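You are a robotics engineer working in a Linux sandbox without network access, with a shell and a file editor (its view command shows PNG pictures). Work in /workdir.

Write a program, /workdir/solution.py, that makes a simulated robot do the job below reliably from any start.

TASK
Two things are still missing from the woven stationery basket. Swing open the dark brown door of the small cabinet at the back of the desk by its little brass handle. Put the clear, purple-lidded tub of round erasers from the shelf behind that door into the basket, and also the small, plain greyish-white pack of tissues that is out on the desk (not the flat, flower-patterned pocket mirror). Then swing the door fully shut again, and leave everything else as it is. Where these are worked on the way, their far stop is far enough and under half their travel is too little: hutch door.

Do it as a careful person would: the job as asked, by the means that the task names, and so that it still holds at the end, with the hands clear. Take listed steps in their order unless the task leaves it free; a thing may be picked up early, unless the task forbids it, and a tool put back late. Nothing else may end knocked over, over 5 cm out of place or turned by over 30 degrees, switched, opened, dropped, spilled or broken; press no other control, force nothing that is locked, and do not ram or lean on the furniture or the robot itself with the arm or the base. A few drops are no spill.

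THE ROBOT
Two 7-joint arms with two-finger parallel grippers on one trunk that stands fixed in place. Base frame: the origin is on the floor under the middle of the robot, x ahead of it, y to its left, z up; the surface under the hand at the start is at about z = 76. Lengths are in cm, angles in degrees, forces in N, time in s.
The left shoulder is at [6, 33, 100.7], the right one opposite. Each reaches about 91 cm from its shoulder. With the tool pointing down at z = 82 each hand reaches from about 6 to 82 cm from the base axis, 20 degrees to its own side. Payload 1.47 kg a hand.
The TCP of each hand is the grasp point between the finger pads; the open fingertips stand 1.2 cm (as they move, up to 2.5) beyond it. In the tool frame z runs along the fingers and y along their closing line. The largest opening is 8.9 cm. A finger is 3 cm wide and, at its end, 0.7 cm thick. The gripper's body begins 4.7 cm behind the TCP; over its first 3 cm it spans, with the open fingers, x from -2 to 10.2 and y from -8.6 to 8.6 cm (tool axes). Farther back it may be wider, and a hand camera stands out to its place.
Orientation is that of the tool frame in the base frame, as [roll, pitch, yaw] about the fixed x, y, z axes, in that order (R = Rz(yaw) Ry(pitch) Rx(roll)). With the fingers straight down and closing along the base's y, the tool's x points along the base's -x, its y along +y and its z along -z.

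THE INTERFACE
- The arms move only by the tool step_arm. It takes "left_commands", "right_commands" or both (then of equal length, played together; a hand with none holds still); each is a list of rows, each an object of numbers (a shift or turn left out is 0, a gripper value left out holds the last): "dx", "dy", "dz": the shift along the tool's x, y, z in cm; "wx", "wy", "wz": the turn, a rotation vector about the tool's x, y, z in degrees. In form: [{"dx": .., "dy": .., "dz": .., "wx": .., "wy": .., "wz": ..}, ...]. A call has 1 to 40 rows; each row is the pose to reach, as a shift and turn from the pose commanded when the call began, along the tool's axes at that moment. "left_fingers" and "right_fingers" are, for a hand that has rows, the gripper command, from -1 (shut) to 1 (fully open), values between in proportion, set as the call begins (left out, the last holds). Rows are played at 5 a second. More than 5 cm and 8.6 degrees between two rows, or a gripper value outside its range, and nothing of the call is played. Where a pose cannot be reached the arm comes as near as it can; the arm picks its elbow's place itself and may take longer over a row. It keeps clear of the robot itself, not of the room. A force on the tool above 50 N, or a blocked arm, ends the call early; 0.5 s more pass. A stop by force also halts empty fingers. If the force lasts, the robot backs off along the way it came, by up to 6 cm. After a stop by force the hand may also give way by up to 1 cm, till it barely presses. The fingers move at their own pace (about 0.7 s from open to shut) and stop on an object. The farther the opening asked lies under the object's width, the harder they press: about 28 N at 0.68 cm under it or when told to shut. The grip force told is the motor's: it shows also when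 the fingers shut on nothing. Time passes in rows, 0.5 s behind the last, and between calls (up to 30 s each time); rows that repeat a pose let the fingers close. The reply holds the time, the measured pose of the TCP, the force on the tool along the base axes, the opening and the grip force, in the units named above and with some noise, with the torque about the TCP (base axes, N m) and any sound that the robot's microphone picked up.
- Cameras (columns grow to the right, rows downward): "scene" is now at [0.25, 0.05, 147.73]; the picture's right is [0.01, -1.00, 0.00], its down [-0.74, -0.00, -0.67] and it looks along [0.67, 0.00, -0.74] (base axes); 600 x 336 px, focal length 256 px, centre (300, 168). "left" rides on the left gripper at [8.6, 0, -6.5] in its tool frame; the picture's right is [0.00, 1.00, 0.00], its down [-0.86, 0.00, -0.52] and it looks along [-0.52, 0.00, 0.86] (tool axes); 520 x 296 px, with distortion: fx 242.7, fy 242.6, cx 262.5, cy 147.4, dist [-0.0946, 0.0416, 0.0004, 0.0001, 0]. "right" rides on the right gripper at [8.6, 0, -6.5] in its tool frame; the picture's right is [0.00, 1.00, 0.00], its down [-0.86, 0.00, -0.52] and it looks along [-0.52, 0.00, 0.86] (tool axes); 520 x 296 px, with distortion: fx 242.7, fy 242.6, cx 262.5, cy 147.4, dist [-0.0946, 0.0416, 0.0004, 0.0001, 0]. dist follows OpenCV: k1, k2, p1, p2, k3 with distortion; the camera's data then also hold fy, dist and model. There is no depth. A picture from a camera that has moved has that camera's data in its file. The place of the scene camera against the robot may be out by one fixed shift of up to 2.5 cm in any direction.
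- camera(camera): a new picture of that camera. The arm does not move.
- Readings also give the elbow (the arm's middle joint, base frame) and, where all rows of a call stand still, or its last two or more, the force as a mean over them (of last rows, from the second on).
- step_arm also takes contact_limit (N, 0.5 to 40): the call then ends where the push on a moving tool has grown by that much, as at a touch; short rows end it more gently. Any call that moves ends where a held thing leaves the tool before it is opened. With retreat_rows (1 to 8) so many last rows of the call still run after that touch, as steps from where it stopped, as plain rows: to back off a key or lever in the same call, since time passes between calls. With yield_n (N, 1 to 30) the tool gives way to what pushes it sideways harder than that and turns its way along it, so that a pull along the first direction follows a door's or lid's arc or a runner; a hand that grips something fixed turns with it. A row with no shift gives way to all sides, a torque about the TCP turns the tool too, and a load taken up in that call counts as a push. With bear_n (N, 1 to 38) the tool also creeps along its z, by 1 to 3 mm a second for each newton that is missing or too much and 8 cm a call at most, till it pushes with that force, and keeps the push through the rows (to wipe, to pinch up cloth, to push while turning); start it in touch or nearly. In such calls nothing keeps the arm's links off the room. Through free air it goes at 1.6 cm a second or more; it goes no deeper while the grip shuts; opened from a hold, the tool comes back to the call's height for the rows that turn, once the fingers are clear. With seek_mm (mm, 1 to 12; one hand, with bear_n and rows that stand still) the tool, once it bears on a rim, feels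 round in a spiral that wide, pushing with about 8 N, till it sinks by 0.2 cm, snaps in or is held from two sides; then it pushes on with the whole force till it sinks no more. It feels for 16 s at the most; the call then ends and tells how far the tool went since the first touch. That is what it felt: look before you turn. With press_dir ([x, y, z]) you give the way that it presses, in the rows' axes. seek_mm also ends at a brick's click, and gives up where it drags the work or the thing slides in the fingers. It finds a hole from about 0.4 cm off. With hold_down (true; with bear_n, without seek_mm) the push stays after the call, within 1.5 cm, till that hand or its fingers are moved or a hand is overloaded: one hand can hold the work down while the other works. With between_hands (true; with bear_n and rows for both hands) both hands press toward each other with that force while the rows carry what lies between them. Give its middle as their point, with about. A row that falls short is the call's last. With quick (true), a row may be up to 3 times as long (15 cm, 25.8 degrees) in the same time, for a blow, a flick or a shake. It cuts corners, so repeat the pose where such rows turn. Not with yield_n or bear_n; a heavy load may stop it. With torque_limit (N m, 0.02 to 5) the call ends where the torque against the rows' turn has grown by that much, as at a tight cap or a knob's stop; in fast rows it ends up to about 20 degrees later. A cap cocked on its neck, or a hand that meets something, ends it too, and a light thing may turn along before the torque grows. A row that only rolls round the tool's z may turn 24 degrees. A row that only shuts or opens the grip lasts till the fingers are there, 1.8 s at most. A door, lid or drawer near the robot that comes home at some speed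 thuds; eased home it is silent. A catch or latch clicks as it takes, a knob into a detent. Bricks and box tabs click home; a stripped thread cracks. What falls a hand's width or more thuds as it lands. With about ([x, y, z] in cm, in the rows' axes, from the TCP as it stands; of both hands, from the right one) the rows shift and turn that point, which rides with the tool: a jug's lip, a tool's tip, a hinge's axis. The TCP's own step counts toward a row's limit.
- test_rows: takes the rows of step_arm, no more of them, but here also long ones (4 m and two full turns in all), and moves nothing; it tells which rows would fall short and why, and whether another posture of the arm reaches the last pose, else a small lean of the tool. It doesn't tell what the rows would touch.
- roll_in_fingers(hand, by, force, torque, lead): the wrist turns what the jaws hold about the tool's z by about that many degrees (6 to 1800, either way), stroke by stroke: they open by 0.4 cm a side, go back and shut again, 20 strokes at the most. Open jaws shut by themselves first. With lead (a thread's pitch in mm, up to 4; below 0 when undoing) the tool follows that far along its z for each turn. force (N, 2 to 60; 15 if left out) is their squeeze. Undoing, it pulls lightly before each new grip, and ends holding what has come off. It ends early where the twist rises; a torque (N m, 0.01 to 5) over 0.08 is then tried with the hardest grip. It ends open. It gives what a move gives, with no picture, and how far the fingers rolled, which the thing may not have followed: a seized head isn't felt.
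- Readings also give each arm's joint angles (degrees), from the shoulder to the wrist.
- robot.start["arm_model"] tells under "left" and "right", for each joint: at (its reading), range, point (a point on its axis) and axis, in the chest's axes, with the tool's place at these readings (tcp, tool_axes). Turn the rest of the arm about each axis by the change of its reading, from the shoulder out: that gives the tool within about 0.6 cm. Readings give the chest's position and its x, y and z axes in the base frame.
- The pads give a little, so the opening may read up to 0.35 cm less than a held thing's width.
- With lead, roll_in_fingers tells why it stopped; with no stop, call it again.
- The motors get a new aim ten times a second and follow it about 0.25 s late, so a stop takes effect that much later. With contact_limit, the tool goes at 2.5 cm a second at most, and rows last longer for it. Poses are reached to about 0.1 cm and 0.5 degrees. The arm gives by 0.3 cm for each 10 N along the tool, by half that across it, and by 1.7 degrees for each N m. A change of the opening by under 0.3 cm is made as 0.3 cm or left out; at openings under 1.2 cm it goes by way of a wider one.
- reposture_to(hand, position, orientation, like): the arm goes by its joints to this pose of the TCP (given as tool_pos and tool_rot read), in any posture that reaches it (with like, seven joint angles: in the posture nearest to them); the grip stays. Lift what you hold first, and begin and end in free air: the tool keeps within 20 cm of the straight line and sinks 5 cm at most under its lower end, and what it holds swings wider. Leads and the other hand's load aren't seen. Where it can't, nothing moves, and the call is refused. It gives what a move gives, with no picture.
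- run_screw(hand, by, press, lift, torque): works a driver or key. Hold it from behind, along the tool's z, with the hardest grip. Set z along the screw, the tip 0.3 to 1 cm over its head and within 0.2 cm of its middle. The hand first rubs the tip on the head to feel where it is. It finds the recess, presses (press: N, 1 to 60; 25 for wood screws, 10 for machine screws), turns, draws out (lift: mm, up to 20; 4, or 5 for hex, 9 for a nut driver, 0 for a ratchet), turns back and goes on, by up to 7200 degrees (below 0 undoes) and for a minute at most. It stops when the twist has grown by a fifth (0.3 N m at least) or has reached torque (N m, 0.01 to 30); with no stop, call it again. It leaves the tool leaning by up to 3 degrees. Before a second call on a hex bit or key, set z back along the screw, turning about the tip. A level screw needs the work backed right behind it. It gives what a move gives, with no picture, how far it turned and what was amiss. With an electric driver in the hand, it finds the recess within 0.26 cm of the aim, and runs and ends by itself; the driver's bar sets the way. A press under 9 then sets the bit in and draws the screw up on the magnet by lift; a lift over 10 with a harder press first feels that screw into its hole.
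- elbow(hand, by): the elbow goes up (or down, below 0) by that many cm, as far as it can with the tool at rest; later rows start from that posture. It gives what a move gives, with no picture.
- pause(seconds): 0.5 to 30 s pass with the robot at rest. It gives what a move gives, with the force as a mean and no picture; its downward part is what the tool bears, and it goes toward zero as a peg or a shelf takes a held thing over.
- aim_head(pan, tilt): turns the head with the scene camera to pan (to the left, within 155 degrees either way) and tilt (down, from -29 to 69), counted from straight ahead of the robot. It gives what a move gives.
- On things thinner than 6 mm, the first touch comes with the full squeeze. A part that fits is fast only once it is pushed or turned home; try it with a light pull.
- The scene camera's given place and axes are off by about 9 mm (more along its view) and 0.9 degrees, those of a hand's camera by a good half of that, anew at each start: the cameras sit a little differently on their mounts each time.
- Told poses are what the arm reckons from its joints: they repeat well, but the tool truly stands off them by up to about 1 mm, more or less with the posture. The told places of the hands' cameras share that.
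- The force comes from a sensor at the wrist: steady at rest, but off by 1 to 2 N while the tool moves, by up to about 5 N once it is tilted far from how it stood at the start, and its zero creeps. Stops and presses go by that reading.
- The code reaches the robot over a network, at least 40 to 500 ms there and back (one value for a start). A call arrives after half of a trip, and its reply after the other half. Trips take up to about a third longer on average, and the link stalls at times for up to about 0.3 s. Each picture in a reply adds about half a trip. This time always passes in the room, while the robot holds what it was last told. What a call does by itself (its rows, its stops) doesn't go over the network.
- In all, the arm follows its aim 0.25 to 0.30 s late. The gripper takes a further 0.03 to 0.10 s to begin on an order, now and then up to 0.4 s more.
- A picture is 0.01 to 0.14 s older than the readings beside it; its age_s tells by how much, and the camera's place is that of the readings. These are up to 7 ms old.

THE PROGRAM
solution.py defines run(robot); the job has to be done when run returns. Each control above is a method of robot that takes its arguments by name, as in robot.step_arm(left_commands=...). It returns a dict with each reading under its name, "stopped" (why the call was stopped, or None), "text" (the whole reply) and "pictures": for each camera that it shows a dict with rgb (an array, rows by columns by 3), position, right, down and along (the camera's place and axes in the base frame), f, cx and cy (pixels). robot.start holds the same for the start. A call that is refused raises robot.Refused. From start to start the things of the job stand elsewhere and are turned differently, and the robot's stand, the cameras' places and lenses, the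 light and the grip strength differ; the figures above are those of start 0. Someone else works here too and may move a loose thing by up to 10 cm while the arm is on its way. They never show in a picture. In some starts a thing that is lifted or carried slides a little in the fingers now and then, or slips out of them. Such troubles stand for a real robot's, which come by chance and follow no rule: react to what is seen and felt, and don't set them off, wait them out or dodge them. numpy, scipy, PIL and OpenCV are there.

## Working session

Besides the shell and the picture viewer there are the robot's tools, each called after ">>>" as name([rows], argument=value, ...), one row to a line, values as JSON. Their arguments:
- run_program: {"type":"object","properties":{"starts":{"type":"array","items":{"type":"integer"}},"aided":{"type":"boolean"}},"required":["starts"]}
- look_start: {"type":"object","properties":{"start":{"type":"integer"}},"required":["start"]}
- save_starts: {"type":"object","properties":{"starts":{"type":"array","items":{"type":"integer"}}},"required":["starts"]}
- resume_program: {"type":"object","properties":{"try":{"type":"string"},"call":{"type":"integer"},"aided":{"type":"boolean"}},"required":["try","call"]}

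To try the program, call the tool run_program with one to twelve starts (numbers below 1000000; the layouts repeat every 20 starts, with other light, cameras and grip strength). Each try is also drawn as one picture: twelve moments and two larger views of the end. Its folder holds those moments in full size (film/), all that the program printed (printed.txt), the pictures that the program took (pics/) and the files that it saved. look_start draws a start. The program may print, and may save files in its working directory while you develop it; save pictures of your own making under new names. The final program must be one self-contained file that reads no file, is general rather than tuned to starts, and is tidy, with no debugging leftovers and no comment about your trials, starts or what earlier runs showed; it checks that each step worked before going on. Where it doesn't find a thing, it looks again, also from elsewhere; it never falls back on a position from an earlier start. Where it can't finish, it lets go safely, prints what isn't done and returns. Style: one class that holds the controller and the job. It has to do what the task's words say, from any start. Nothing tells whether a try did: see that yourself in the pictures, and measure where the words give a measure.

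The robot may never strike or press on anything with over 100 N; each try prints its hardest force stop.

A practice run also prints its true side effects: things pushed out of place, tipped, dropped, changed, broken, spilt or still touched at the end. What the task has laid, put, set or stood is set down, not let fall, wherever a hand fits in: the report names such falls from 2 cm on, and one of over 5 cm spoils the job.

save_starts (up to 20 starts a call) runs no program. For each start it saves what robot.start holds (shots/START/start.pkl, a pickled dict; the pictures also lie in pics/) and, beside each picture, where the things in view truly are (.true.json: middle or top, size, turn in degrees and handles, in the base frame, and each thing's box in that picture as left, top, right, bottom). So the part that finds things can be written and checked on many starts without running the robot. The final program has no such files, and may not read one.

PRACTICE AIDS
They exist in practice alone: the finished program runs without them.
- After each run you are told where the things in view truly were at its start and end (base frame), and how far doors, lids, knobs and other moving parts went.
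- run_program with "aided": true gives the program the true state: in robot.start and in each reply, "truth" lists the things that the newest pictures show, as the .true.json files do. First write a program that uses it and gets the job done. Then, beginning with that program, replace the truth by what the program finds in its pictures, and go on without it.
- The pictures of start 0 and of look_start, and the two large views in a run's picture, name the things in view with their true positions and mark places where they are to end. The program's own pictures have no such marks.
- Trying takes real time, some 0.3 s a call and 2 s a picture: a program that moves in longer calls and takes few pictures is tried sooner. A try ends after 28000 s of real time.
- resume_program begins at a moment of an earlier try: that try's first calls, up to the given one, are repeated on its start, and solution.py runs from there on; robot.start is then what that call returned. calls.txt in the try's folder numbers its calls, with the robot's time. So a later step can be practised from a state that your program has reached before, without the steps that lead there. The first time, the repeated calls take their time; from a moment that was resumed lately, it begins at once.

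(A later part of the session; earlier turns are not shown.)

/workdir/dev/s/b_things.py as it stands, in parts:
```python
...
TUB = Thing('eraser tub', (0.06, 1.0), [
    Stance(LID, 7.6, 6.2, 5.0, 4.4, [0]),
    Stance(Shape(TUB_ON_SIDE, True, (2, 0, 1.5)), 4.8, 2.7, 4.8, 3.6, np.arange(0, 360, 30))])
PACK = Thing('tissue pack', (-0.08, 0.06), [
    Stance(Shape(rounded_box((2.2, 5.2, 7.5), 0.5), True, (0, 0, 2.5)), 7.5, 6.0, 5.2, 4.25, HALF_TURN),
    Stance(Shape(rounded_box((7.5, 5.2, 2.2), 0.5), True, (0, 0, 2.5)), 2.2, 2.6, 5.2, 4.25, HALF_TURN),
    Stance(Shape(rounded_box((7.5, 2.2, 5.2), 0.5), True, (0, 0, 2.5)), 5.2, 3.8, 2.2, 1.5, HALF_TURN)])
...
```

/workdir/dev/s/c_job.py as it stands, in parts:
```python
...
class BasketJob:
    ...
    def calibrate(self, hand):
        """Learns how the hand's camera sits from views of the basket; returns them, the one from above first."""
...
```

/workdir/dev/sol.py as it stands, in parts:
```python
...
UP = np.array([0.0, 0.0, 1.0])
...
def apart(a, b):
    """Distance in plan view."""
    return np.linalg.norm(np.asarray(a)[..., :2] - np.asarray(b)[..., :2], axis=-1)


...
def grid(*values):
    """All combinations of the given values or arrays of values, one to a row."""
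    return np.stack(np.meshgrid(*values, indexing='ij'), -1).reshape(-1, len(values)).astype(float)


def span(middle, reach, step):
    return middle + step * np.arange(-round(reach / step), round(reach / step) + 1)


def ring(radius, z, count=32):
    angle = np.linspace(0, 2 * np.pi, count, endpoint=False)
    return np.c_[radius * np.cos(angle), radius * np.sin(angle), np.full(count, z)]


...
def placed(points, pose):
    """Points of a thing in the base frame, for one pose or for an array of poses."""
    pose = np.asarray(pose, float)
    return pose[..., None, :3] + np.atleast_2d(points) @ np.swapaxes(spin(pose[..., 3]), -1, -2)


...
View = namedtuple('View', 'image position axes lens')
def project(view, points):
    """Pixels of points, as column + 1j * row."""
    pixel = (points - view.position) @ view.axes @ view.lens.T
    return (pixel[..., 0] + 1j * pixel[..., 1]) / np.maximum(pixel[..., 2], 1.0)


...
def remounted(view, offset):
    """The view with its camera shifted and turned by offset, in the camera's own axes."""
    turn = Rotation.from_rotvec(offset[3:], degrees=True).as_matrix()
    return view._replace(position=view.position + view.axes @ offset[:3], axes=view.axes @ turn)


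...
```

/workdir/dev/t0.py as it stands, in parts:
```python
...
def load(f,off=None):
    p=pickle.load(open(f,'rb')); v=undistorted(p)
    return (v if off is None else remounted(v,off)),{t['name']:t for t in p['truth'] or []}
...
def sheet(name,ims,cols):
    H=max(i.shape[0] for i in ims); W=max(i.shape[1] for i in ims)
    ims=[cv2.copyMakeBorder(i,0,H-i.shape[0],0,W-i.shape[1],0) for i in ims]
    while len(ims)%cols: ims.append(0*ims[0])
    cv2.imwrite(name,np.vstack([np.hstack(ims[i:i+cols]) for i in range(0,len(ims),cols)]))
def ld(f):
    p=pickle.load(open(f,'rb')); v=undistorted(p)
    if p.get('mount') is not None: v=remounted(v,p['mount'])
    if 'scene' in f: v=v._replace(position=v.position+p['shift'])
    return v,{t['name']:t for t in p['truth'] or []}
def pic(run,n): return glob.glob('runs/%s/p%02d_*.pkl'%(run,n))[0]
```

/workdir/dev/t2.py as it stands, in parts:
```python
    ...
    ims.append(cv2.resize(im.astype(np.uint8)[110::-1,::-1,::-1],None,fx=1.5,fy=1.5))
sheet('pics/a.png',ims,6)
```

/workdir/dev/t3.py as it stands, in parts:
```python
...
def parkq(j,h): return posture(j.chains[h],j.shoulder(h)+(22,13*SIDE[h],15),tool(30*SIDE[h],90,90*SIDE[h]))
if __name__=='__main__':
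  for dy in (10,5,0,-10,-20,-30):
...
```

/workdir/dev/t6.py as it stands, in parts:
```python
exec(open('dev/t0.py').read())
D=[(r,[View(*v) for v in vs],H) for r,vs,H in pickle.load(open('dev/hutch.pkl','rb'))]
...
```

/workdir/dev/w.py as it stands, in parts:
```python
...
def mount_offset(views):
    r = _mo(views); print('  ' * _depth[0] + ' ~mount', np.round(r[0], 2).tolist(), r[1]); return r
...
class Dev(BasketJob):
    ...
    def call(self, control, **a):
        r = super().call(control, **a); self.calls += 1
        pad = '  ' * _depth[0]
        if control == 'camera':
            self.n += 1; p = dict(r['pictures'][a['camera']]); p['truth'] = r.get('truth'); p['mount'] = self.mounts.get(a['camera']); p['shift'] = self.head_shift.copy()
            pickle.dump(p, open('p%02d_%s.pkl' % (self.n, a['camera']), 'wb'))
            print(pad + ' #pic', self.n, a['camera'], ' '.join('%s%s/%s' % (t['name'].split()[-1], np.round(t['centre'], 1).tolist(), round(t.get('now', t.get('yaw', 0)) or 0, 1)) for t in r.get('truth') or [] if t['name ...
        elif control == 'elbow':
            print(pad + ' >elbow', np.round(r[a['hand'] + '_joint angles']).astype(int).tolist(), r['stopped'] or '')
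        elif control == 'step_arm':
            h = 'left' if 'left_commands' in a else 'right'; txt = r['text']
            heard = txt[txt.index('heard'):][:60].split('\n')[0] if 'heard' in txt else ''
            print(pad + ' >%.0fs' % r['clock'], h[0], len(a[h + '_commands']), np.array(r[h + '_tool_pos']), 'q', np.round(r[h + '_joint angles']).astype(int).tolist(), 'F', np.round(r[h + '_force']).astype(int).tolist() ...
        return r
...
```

```bash
cd /workdir && awk '/^stow\(tissue/,0' runs/018_start8/printed.txt | grep -v '~search' | cut -c1-175 | sed -n '14,50p'; echo; echo S14;  awk '/^stow\(tissue/,0' runs/018_start14/printed.txt | grep -v '~search' | cut -c1-175 | sed -n '24,62p'
```

```text
       >262s r 12 [ 46.  -23.4 111.5] q [-9, -13, 20, 106, 2, 86, -28] F [0, 0, -1] w8.89/0  
       >265s r 13 [ 38.4  11.5 100. ] q [18, 19, 42, 92, -13, 74, 43] F [0, 0, -1] w8.89/0  
       >267s r 1 [38.4 11.6 99.9] q [45, 15, 10, 93, -3, 72, 36] F [0, 0, -1] w8.89/0  
      sight_on_desk(right,tissue pack,[38.37, 11.61, 83.5, 19.47])
         #pic 26 right door[75.3, 36.3, 104.5]/98.9 tub[63.0, -21.6, 80.5]/86.0 basket[68.3, -10.6, 80.9]/-90.0 pack[38.1, 11.0, 79.7]/110.0
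         ~purple -0.01
      = sight_on_desk (stance7.5,[38.07, 11.11, 83.5, 20.18])
       >270s r 4 [38.1 11.1 89.1] q [45, 19, 10, 106, -4, 55, 37] F [0, 0, 0] w8.89/0  
      sight_on_desk(right,tissue pack,[38.07, 11.11, 83.5, 20.18])
         #pic 27 right door[75.3, 36.3, 104.5]/98.9 tub[63.0, -21.6, 80.5]/86.0 basket[68.3, -10.6, 80.9]/-90.0 pack[38.1, 11.0, 79.7]/110.0
         ~purple -0.01
      = sight_on_desk (stance7.5,[38.06, 11.08, 83.5, 20.36])
       >272s r 1 [38.  11.1 87. ] q [45, 21, 10, 107, -4, 53, 36] F [0, 0, 0] w7.80/0  
       >274s r 10 [38.1 11.  82. ] q [45, 25, 9, 110, -5, 46, 37] F [0, 0, 0] w7.80/0  
       >276s r 1 [38.1 11.1 82.1] q [46, 25, 9, 110, -6, 46, 38] F [0, 0, 2] w4.47/8  
       >277s r 2 [38.1 11.  83.9] q [45, 23, 10, 109, -5, 48, 37] F [-1, 0, 0] w4.47/8  
       >280s r 7 [38.  11.1 99.9] q [44, 14, 11, 95, -3, 72, 36] F [0, 0, -1] w4.47/8  
    = pick right
    put_in_basket(right,tissue pack)
       >283s r 15 [ 56.2  -2.2 100.4] q [24, 23, 10, 81, -3, 76, -37] F [-1, 0, 0] w4.47/8  
       >287s r 16 [ 67.7 -22.7  99.9] q [3, 32, 9, 68, -5, 81, -109] F [-1, 0, -1] w4.47/8  
       #pic 28 right door[75.3, 36.3, 104.5]/98.9 tub[63.0, -21.6, 80.5]/86.0 basket[68.3, -10.6, 80.9]/-90.0 pack[67.7, -22.7, 97.5]/-149.0
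      follow_basket(view)
      = follow_basket True
BASKET [68.2, -10.97, 76.0, -0.31] {'eraser tub': '[-5.6, -10.8, 1.0, -117.41]', 'tissue pack': '[-1.0, -12.2, 1.0, 144.46]'} 1006
       >288s r 1 [ 67.1 -23.2  97.2] q [2, 30, 10, 76, -5, 74, -110] F [0, 0, 1] w4.47/8  
      set_down(right,[67.14, -23.17, 83.0],down122)
         >292s r 7 [ 67.2 -23.2  90.9] q [2, 32, 10, 83, -5, 65, -109] F [0, 0, 0] w4.47/9 STOP stopped in row 5 (right hand): the force on the tool changed by as much as was 
        !! set_down RuntimeError('something is in the way of setting down')
      !! put_in_basket RuntimeError('something is in the way of setting down')
    !! carry RuntimeError('something is in the way of setting down')
Tissue pack: something is in the way of setting down.
  recover()
     >294s r 4 [ 67.1 -23.1  99.9] q [2, 31, 10, 70, -5, 80, -110] F [-1, -1, -1] w4.47/8  
    set_on_desk(right)
      plan_set_down(right)
      = plan_set_down ((([46.0, -30.0, 97.0],down122)),([46.0, -30.0, 82.0],down122))

S14
       >251s r 10 [36.1 15.4 82. ] q [36, 32, 26, 102, -18, 50, -63] F [0, 0, 0] w7.80/0  
       >253s r 1 [36.1 15.4 82.2] q [36, 32, 26, 102, -18, 50, -63] F [0, 0, 3] w4.56/8  
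       >254s r 2 [36.  15.4 83.8] q [35, 30, 27, 102, -16, 52, -64] F [0, 0, 0] w4.56/8  
       >257s r 7 [ 36.1  15.6 100. ] q [34, 21, 30, 87, -11, 74, -68] F [0, 0, 0] w4.56/7  
    = pick right
    put_in_basket(right,tissue pack)
       >261s r 18 [ 67.3 -18.2 100.1] q [3, 34, 17, 66, -10, 82, -106] F [0, 1, 0] w4.56/8  
       #pic 28 right door[75.3, 41.3, 104.5]/99.0 tub[59.0, -15.5, 81.0]/23.0 basket[68.3, -5.5, 80.9]/-90.0 pack[67.2, -18.2, 97.7]/-146.0
      follow_basket(view)
      = follow_basket True
BASKET [68.92, -5.91, 76.0, -0.16] {'eraser tub': '[-9.6, -9.2, 1.0, -136.22]', 'tissue pack': '[-1.8, -12.6, 1.0, 148.82]'} 944
       >262s r 1 [ 67.1 -18.6  97. ] q [1, 33, 18, 72, -10, 76, -106] F [0, 0, 0] w4.56/8  
      set_down(right,[67.09, -18.5, 83.0],down124)
         >267s r 7 [ 67.1 -18.4  86.9] q [1, 37, 17, 82, -11, 62, -104] F [0, 0, 0] w4.56/8  
         >271s r 36 [ 67.2 -18.4  85.1] q [1, 38, 16, 84, -12, 60, -104] F [0, 0, 3] w4.56/8 STOP stopped in row 14 (right hand): the force on the tool changed by as much as w
         >272s r 1 [ 67.1 -18.4  84.9] q [1, 38, 16, 84, -12, 60, -104] F [0, 0, 0] w6.32/0  
         >274s r 6 [ 67.1 -18.4  91.5] q [1, 35, 17, 79, -11, 68, -105] F [0, 0, 0] w6.32/0  
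         >275s r 4 [ 67.1 -18.5 100. ] q [2, 33, 18, 67, -10, 81, -106] F [0, 0, 0] w6.32/0  
  = carry delivered
   >279s r 15 [ 28.  -46.1 115.5] q [-24, -40, -4, 120, -2, 100, -88] F [0, 0, 0] w8.88/0  
   #pic 29 scene door[75.3, 41.3, 104.5]/99.0 tub[59.0, -15.5, 81.0]/24.0 basket[68.3, -5.5, 80.9]/-90.0 pack[64.9, -17.3, 78.9]/-108.0
   ~changes [[18.0, -42.0], [98.0, -129.0], [10.0, -57.0], [37.0, 16.0], [15.0, -37.0], [12.0, -28.0], [7.0, -51.0], [85.0, -104.0]]
  spot_on_desk(tissue pack,view)
  = spot_on_desk ()
  spot_on_desk(tissue pack,view)
  = spot_on_desk ()
  carry(tissue pack,[36.76, 15.65, 76.0, 0.0])
    pick(tissue pack,[36.76, 15.65, 76.0, 0.0])
       >286s r 15 [ 47.2 -22.8 111.8] q [-19, -11, 29, 102, 4, 88, -20] F [0, 0, 0] w8.88/0  
       >291s r 16 [ 36.7  15.6 100. ] q [22, 26, 46, 86, -19, 76, 70] F [0, 0, 0] w8.88/0  
       >293s r 1 [36.7 15.7 99.9] q [28, 23, 37, 86, -14, 75, 67] F [0, 0, 0] w8.88/0  
      sight_on_desk(right,tissue pack,[36.76, 15.65, 76.0, 0.0])
         #pic 30 right door[75.3, 41.3, 104.5]/99.0 tub[59.0, -15.5, 81.0]/24.0 basket[68.3, -5.5, 80.9]/-90.0 pack[64.9, -17.3, 78.9]/-108.0
     >294s r 1 [ 36.7  15.7 100. ] q [29, 24, 37, 85, -15, 76, 67] F [0, 0, 0] w8.88/0  
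     >299s r 16 [ 47.6 -22.7 110.6] q [-2, -7, 19, 102, -7, 88, -12] F [0, 0, 0] w8.88/0  
     >303s r 16 [ 28.1 -46.  115.7] q [-8, -40, -12, 119, -8, 101, -79] F [0, 0, 0] w8.88/0  
  carry(tissue pack,[18.09, -41.54, 76.0, 0.0])
    pick(tissue pack,[18.09, -41.54, 76.0, 0.0])
  carry(tissue pack,[85.25, -103.68, 76.0, 0.0])
```

```bash
cd /workdir && awk '/^stow\(tissue/,/^set_door/' runs/018_start19/printed.txt | grep -v '~search' | cut -c1-200 | sed -n '14,70p'
```

```text
  = spot_on_desk ([30.66, 4.48, 83.5, 83.61])
  carry(tissue pack,[30.66, 4.48, 83.5, 83.61])
    pick(tissue pack,[30.66, 4.48, 83.5, 83.61])
       >254s r 20 [30.7  4.5 99.9] q [21, -6, 34, 117, 3, 68, -30] F [-1, 0, 0] w8.88/0  
       >256s r 1 [ 30.6   4.5 100. ] q [21, -6, 34, 117, 4, 68, -30] F [0, 0, 0] w8.84/0  
      sight_on_desk(right,tissue pack,[30.66, 4.48, 83.5, 83.61])
         #pic 28 right door[75.2, 31.1, 104.5]/98.2 tub[62.6, -26.9, 80.5]/106.0 basket[68.3, -15.5, 80.9]/-90.0 pack[30.1, 3.9, 79.7]/172.0
         ~purple -0.02
      = sight_on_desk (stance7.5,[30.05, 3.86, 83.5, 82.76])
       >258s r 4 [30.1  3.9 89. ] q [22, 0, 35, 130, 0, 49, -26] F [-1, 0, 0] w8.88/0  
      sight_on_desk(right,tissue pack,[30.05, 3.86, 83.5, 82.76])
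         #pic 29 right door[75.2, 31.1, 104.5]/98.2 tub[62.6, -26.9, 80.5]/106.0 basket[68.3, -15.5, 80.9]/-90.0 pack[30.1, 3.9, 79.7]/172.0
         ~purple -0.01
      = sight_on_desk (stance7.5,[30.09, 3.87, 83.5, 82.41])
       >260s r 1 [30.1  3.8 87. ] q [22, 2, 35, 132, -2, 46, -24] F [0, 0, 0] w7.76/0  
       >263s r 11 [30.   3.9 82. ] q [23, 10, 34, 134, -9, 38, -19] F [0, 0, 0] w7.76/0  
       >264s r 1 [30.1  3.9 82.1] q [23, 10, 34, 134, -9, 38, -19] F [0, 0, 2] w4.60/8  
       >265s r 2 [30.1  3.8 83.9] q [22, 7, 34, 133, -6, 41, -22] F [0, 0, 0] w4.60/7  
       >267s r 7 [ 30.1   3.9 100. ] q [22, -8, 33, 119, 5, 68, -30] F [0, 0, 0] w4.60/8  
    = pick right
    put_in_basket(right,tissue pack)
       >269s r 18 [ 45.6  -1.7 102.3] q [14, 5, 24, 103, 3, 72, -61] F [0, 0, 0] w4.28/0 STOP stopped in row 7 (right hand): the held thing left the tool; the commanded pose is now the measured one he
      !! put_in_basket RuntimeError('the right hand lost what it held')
    !! carry RuntimeError('the right hand lost what it held')
Tissue pack: the right hand lost what it held.
  recover()
     >273s r 18 [ 28.  -46.  115.7] q [-13, -40, -10, 119, -6, 101, -82] F [0, 0, 0] w8.88/0  
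   #pic 30 scene door[75.2, 31.1, 104.5]/98.2 tub[62.6, -26.9, 80.5]/106.0 basket[68.3, -15.5, 80.9]/-90.0 pack[23.4, 9.4, 77.1]/-136.0
   ~changes [[22.0, 9.0], [97.0, -116.0], [31.0, 4.0], [72.0, -105.0], [29.0, 73.0], [90.0, 110.0], [18.0, -36.0], [144.0, 1.0]]
  spot_on_desk(tissue pack,view)
  = spot_on_desk ()
  spot_on_desk(tissue pack,view)
  = spot_on_desk ()
  carry(tissue pack,[31.15, 4.44, 76.0, 0.0])
    pick(tissue pack,[31.15, 4.44, 76.0, 0.0])
       >280s r 14 [ 41.1 -23.9 109.5] q [-10, -24, 20, 118, 6, 84, -23] F [0, 0, 0] w8.88/0  
       >285s r 16 [ 31.2   4.5 100.1] q [-5, -9, 58, 116, 8, 69, 50] F [0, 0, 0] w8.88/0  
       >286s r 1 [ 31.1   4.5 100. ] q [-8, -10, 60, 117, 9, 68, 49] F [0, 0, 0] w8.88/0  
      sight_on_desk(right,tissue pack,[31.15, 4.44, 76.0, 0.0])
         #pic 31 right door[75.2, 31.1, 104.5]/98.2 tub[62.6, -26.9, 80.5]/106.0 basket[68.3, -15.5, 80.9]/-90.0 pack[23.4, 9.4, 77.1]/-136.0
         ~purple -0.02
      = sight_on_desk (stance2.2,[23.25, 9.32, 78.2, 134.54])
       >288s r 1 [ 31.2   4.4 100. ] q [-8, -10, 60, 117, 9, 68, 49] F [0, 0, 0] w8.88/0  
       >291s r 12 [ 27.3   7.  101.3] q [5, -10, 53, 116, 9, 69, -13] F [0, 0, 0] w8.88/0  
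       >295s r 13 [23.3  9.3 99.9] q [16, -6, 50, 116, 5, 68, -71] F [0, 0, 0] w8.88/0  
       >298s r 5 [23.2  9.3 86.5] q [18, 9, 50, 128, -9, 47, -60] F [0, 0, 0] w8.88/0  
      sight_on_desk(right,tissue pack,[23.25, 9.32, 78.2, 134.54])
         #pic 32 right door[75.2, 31.1, 104.5]/98.2 tub[62.6, -26.9, 80.5]/106.0 basket[68.3, -15.5, 80.9]/-90.0 pack[23.4, 9.4, 77.1]/-136.0
         ~purple -0.03
      = sight_on_desk (stance2.2,[23.29, 9.3, 78.2, 134.23])
       >299s r 2 [23.3  9.3 81.7] q [20, 17, 48, 130, -20, 41, -52] F [0, 0, 0] w7.80/0  
       >301s r 7 [23.3  9.2 78.6] q [22, 21, 45, 131, -25, 36, -49] F [-1, 0, 0] w7.80/0  
       >303s r 1 [23.3  9.3 78.7] q [23, 21, 44, 130, -25, 36, -48] F [0, 0, 3] w4.64/8  
       >304s r 2 [23.3  9.2 80.5] q [21, 18, 47, 130, -22, 39, -51] F [-1, 0, 0] w4.60/8  
       >306s r 8 [ 23.3   9.4 100. ] q [13, -6, 53, 115, 5, 68, -70] F [0, 0, 0] w4.60/8  
    = pick right
    put_in_basket(right,tissue pack)
```

```bash
cd /workdir && cat > dev/t7.py <<'EOF'
exec(open('dev/t0.py').read())
import re,os
D=[]
for d in sorted(glob.glob('runs/01[78]_start*')):
    run=d[5:]; txt=open(d+'/printed.txt').read(); blk=txt[txt.index('calibrate(right'):txt.index('= calibrate')]; ns=[int(n) for n in re.findall(r'#pic (\d+)',blk)]
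    vs=[ld(pic(run,n)) for n in ns]; B=np.array([*vs[0][1]['woven basket']['centre'][:2],76,0]); vs=[v for v,_ in vs]; off,n=mount_offset(vs); D.append((run,[tuple(remounted(v,off)) for v in vs],B))
pickle.dump(D,open('dev/basket.pkl','wb'))
EOF
python3 dev/t7.py; cat > dev/t8.py <<'EOF'
exec(open('dev/t0.py').read())
D=[(r,[View(*v) for v in vs],B) for r,vs,B in pickle.load(open('dev/basket.pkl','rb'))]
def hmap(views,B,cell=.2,sig=2.2):
    side=span(0,19,cell); n=len(side); levels=np.r_[np.arange(0.2,3.5,.15),np.arange(3.5,11,.4)]; costs=[]
    base=placed(grid(side,side,[0]),B)
    for z in levels:
        pat=[]
        for v in views:
            px=project(v,base+z*UP).reshape(n,n); im=cv2.remap(v.image,px.real.astype(np.float32),px.imag.astype(np.float32),cv2.INTER_LINEAR,borderMode=cv2.BORDER_REPLICATE)
            im=cv2.GaussianBlur(im,(0,0),.7); im=im-cv2.GaussianBlur(im,(0,0),3)
            pat.append(im/np.sqrt(cv2.GaussianBlur((im**2).sum(2),(0,0),sig)+.002)[...,None])
        c=np.array([cv2.GaussianBlur((pat[0]*p).sum(2),(0,0),sig) for p in pat[1:]])
        costs.append(np.sort(c,0)[1:].mean(0))
    costs=np.array(costs); return levels[costs.argmax(0)],costs.max(0)
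if __name__=='__main__':
  ims=[]
  for run,vs,B in D:
    t=time.time(); h,c=hmap(vs,B); im=cv2.applyColorMap(np.clip(h/4*255,0,255).astype(np.uint8),cv2.COLORMAP_TURBO); im[c<.25]=0
    ims.append(cv2.resize(im[::-1,::-1],None,fx=2,fy=2,interpolation=cv2.INTER_NEAREST)[110:]); print(run,time.time()-t,np.median(h[60:70,33:43]),np.median(h[85:92,26:34]))
  sheet('pics/a.png',ims,4)
EOF
python3 dev/t8.py
```

```text
017_start0 0.821566104888916 0.7999999999999998 1.2499999999999998
017_start9 0.7241766452789307 1.0999999999999999 9.099999999999998
018_start1 0.7316150665283203 0.7999999999999998 3.124999999999999
018_start14 0.7182474136352539 0.7999999999999998 1.3999999999999997
018_start16 0.7296938896179199 0.7999999999999998 9.099999999999998
018_start18 0.7307922840118408 0.7999999999999998 2.8999999999999995
018_start19 0.7279951572418213 0.7999999999999998 2.675
018_start2 0.786625862121582 0.7999999999999998 2.9749999999999996
018_start3 0.7512085437774658 0.7999999999999998 1.2499999999999998
018_start4 0.7163290977478027 0.7999999999999998 1.5499999999999998
018_start5 0.712998628616333 0.7999999999999998 2.7499999999999996
018_start8 0.731781005859375 0.9499999999999997 2.9749999999999996
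```

View /workdir/pics/a.png

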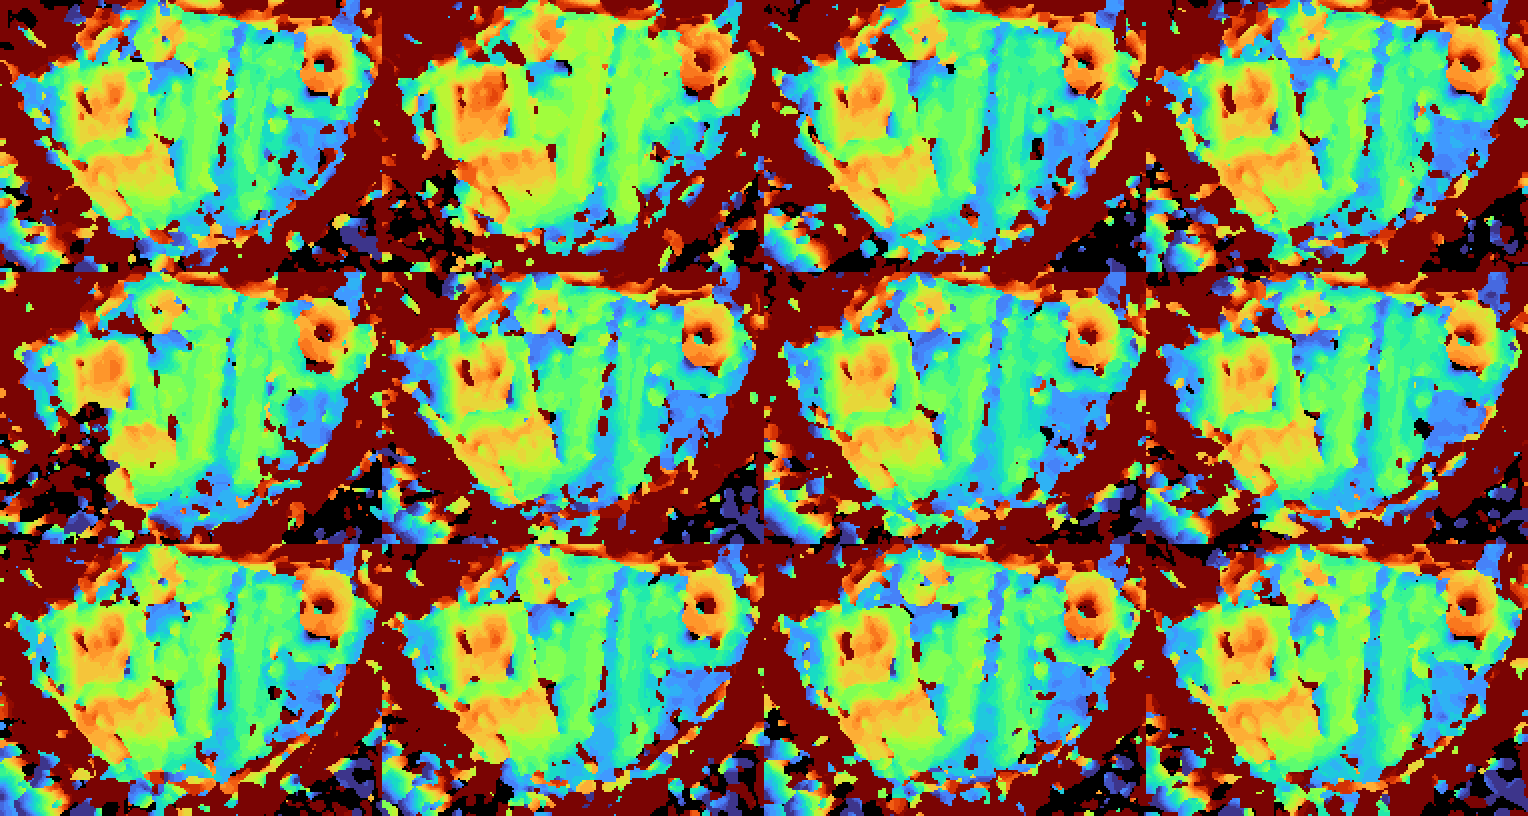

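```bash
cd /workdir && cat > dev/t8.py <<'EOF'
exec(open('dev/t0.py').read())
D=[(r,[View(*v) for v in vs],B) for r,vs,B in pickle.load(open('dev/basket.pkl','rb'))]
CELL,MAP=0.2,17
def height_map(views, basket):
    side = span(0, MAP, CELL)
    floor = placed(grid(side, side, [0]), basket).reshape(len(side), -1, 3)
    levels = np.r_[np.arange(0.3, 3.5, 0.1), np.arange(3.5, 10, 0.4)]
    agreement = []
    for level in levels:
        details = []
        for view in views:
            pixels = project(view, floor + level * UP).astype(np.complex64)
            image = cv2.remap(view.image, pixels.real.copy(), pixels.imag.copy(), cv2.INTER_LINEAR)
            detail = cv2.GaussianBlur(image, (0, 0), 0.7) - cv2.GaussianBlur(image, (0, 0), 3)
            details.append(detail / np.sqrt(cv2.GaussianBlur((detail ** 2).sum(2), (0, 0), 2.2) + 0.002)[..., None])
        pairs = [cv2.GaussianBlur((details[0] * other).sum(2), (0, 0), 2.5) for other in details[1:]]
        agreement.append(np.sort(pairs, 0)[1:].mean(0))
    heights = levels[np.argmax(np.array(agreement) - 0.02 * levels[:, None, None], 0)]
    return ndimage.median_filter(np.where(np.max(agreement, 0) > 0.2, heights, 10), 7)
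def resting_places(heights, stance):
    extent = np.abs(stance.shape.points[:, :2]).max(0)
    foot = np.vstack([ring(radius, 0, 16)[:, :2] for radius in (0.3, 0.6, 0.9)]) * np.maximum(extent, 1.8)
    places = grid(span(-6, 8, CELL), span(0, 14, CELL))
    under = ndimage.map_coordinates(heights, np.moveaxis(places[:, None] + foot + MAP, -1, 0) / CELL, order=1, cval=10)
    under = np.minimum(under, 5)
    cost = under.std(1) + 0.25 * under.mean(1)
    order=np.argsort(cost)
    return np.c_[places, np.percentile(under, 80, axis=1),cost][order]
if __name__=='__main__':
  ims=[]
  for run,vs,B in D:
    t=time.time(); B=B+(0.3,-.6,0,0); h=height_map(vs,B); im=cv2.applyColorMap(np.clip(h/4*255,0,255).astype(np.uint8),cv2.COLORMAP_TURBO)
    im=cv2.resize(im,None,fx=2,fy=2,interpolation=cv2.INTER_NEAREST); out=[]; tub=None
    for st,col in ((TUB.stances[0],(255,0,255)),(PACK.stances[0],(255,255,255))):
        P=resting_places(h,st)
        if tub is not None: P=P[(apart(P,tub)>6)&(apart(P,(0,0))<12)]
        else: tub=P[0]
        for k in range(2):
            p=P[0]; out.append(p); cv2.circle(im,(int((p[1]+MAP)/CELL*2),int((p[0]+MAP)/CELL*2)),6-3*k,col,-1); P=P[apart(P,p)>3]
    ims.append(im[::-1,::-1][100:].copy()); print(run,*out,'%.1f'%(time.time()-t))
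  sheet('pics/a.png',ims,4)
EOF
python3 dev/t8.py
```

```text
017_start0 [ -6.2  -11.     0.9    0.32] [ -9.4 -10.8   1.1   0.4] [ 0.   -6.6   1.7   0.45] [-4.    0.8   1.8   0.49] 0.9
017_start9 [ -7.   -11.4    1.14   0.38] [ 1.4  -6.4   1.9   0.51] [ 0.6  -7.6   1.88  0.5 ] [-1.2  -4.8   1.9   0.51] 0.8
018_start1 [ -6.8  -10.6    0.9    0.28] [-14.    -1.4    1.07   0.38] [-1.2  -6.2   1.6   0.44] [-5.    0.8   1.72  0.47] 0.8
018_start14 [ -6.6  -11.4    0.8    0.25] [-13.6   -1.8    1.2    0.42] [ 0.4  -6.6   1.62  0.44] [-8.8  -5.8   1.64  0.5 ] 0.8
018_start16 [ -7.2 -11.4   0.9   0.3] [-14.    -1.8    1.01   0.42] [ 0.4  -7.6   1.71  0.47] [ 1.8  -4.8   1.7   0.49] 0.8
018_start18 [ -6.6  -11.     0.8    0.24] [-14.    -1.4    0.99   0.41] [ 0.6  -6.4   1.6   0.43] [-4.    1.4   1.8   0.48] 0.8
018_start19 [ -7.   -11.4    0.8    0.25] [ -9.8  -10.2    0.9    0.37] [-0.2  -6.8   1.6   0.43] [-7.4  -5.4   1.5   0.47] 0.8
018_start2 [ -6.8  -11.     0.8    0.24] [-14.    -1.4    1.     0.39] [-0.8  -6.4   1.6   0.43] [-4.2   1.8   1.7   0.47] 0.8
018_start3 [ -7.   -11.6    0.9    0.27] [-13.4   -2.2    1.2    0.44] [-0.8  -6.2   1.7   0.46] [-9.2  -6.    1.66  0.48] 0.8
018_start4 [ -6.6  -11.     0.83   0.3 ] [-13.8   -1.8    1.1    0.39] [-0.6  -7.2   1.6   0.44] [-2.    0.    1.72  0.49] 0.8
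018_start5 [ -6.8  -11.2    0.83   0.27] [-14.    -1.4    1.1    0.41] [-0.8  -7.6   1.63  0.47] [-4.8  0.4  1.8  0.5] 0.8
018_start8 [ -6.6  -10.8    0.9    0.29] [-14.    -1.4    1.1    0.37] [-0.2  -6.4   1.7   0.46] [-4.    0.4   1.9   0.51] 0.8
```

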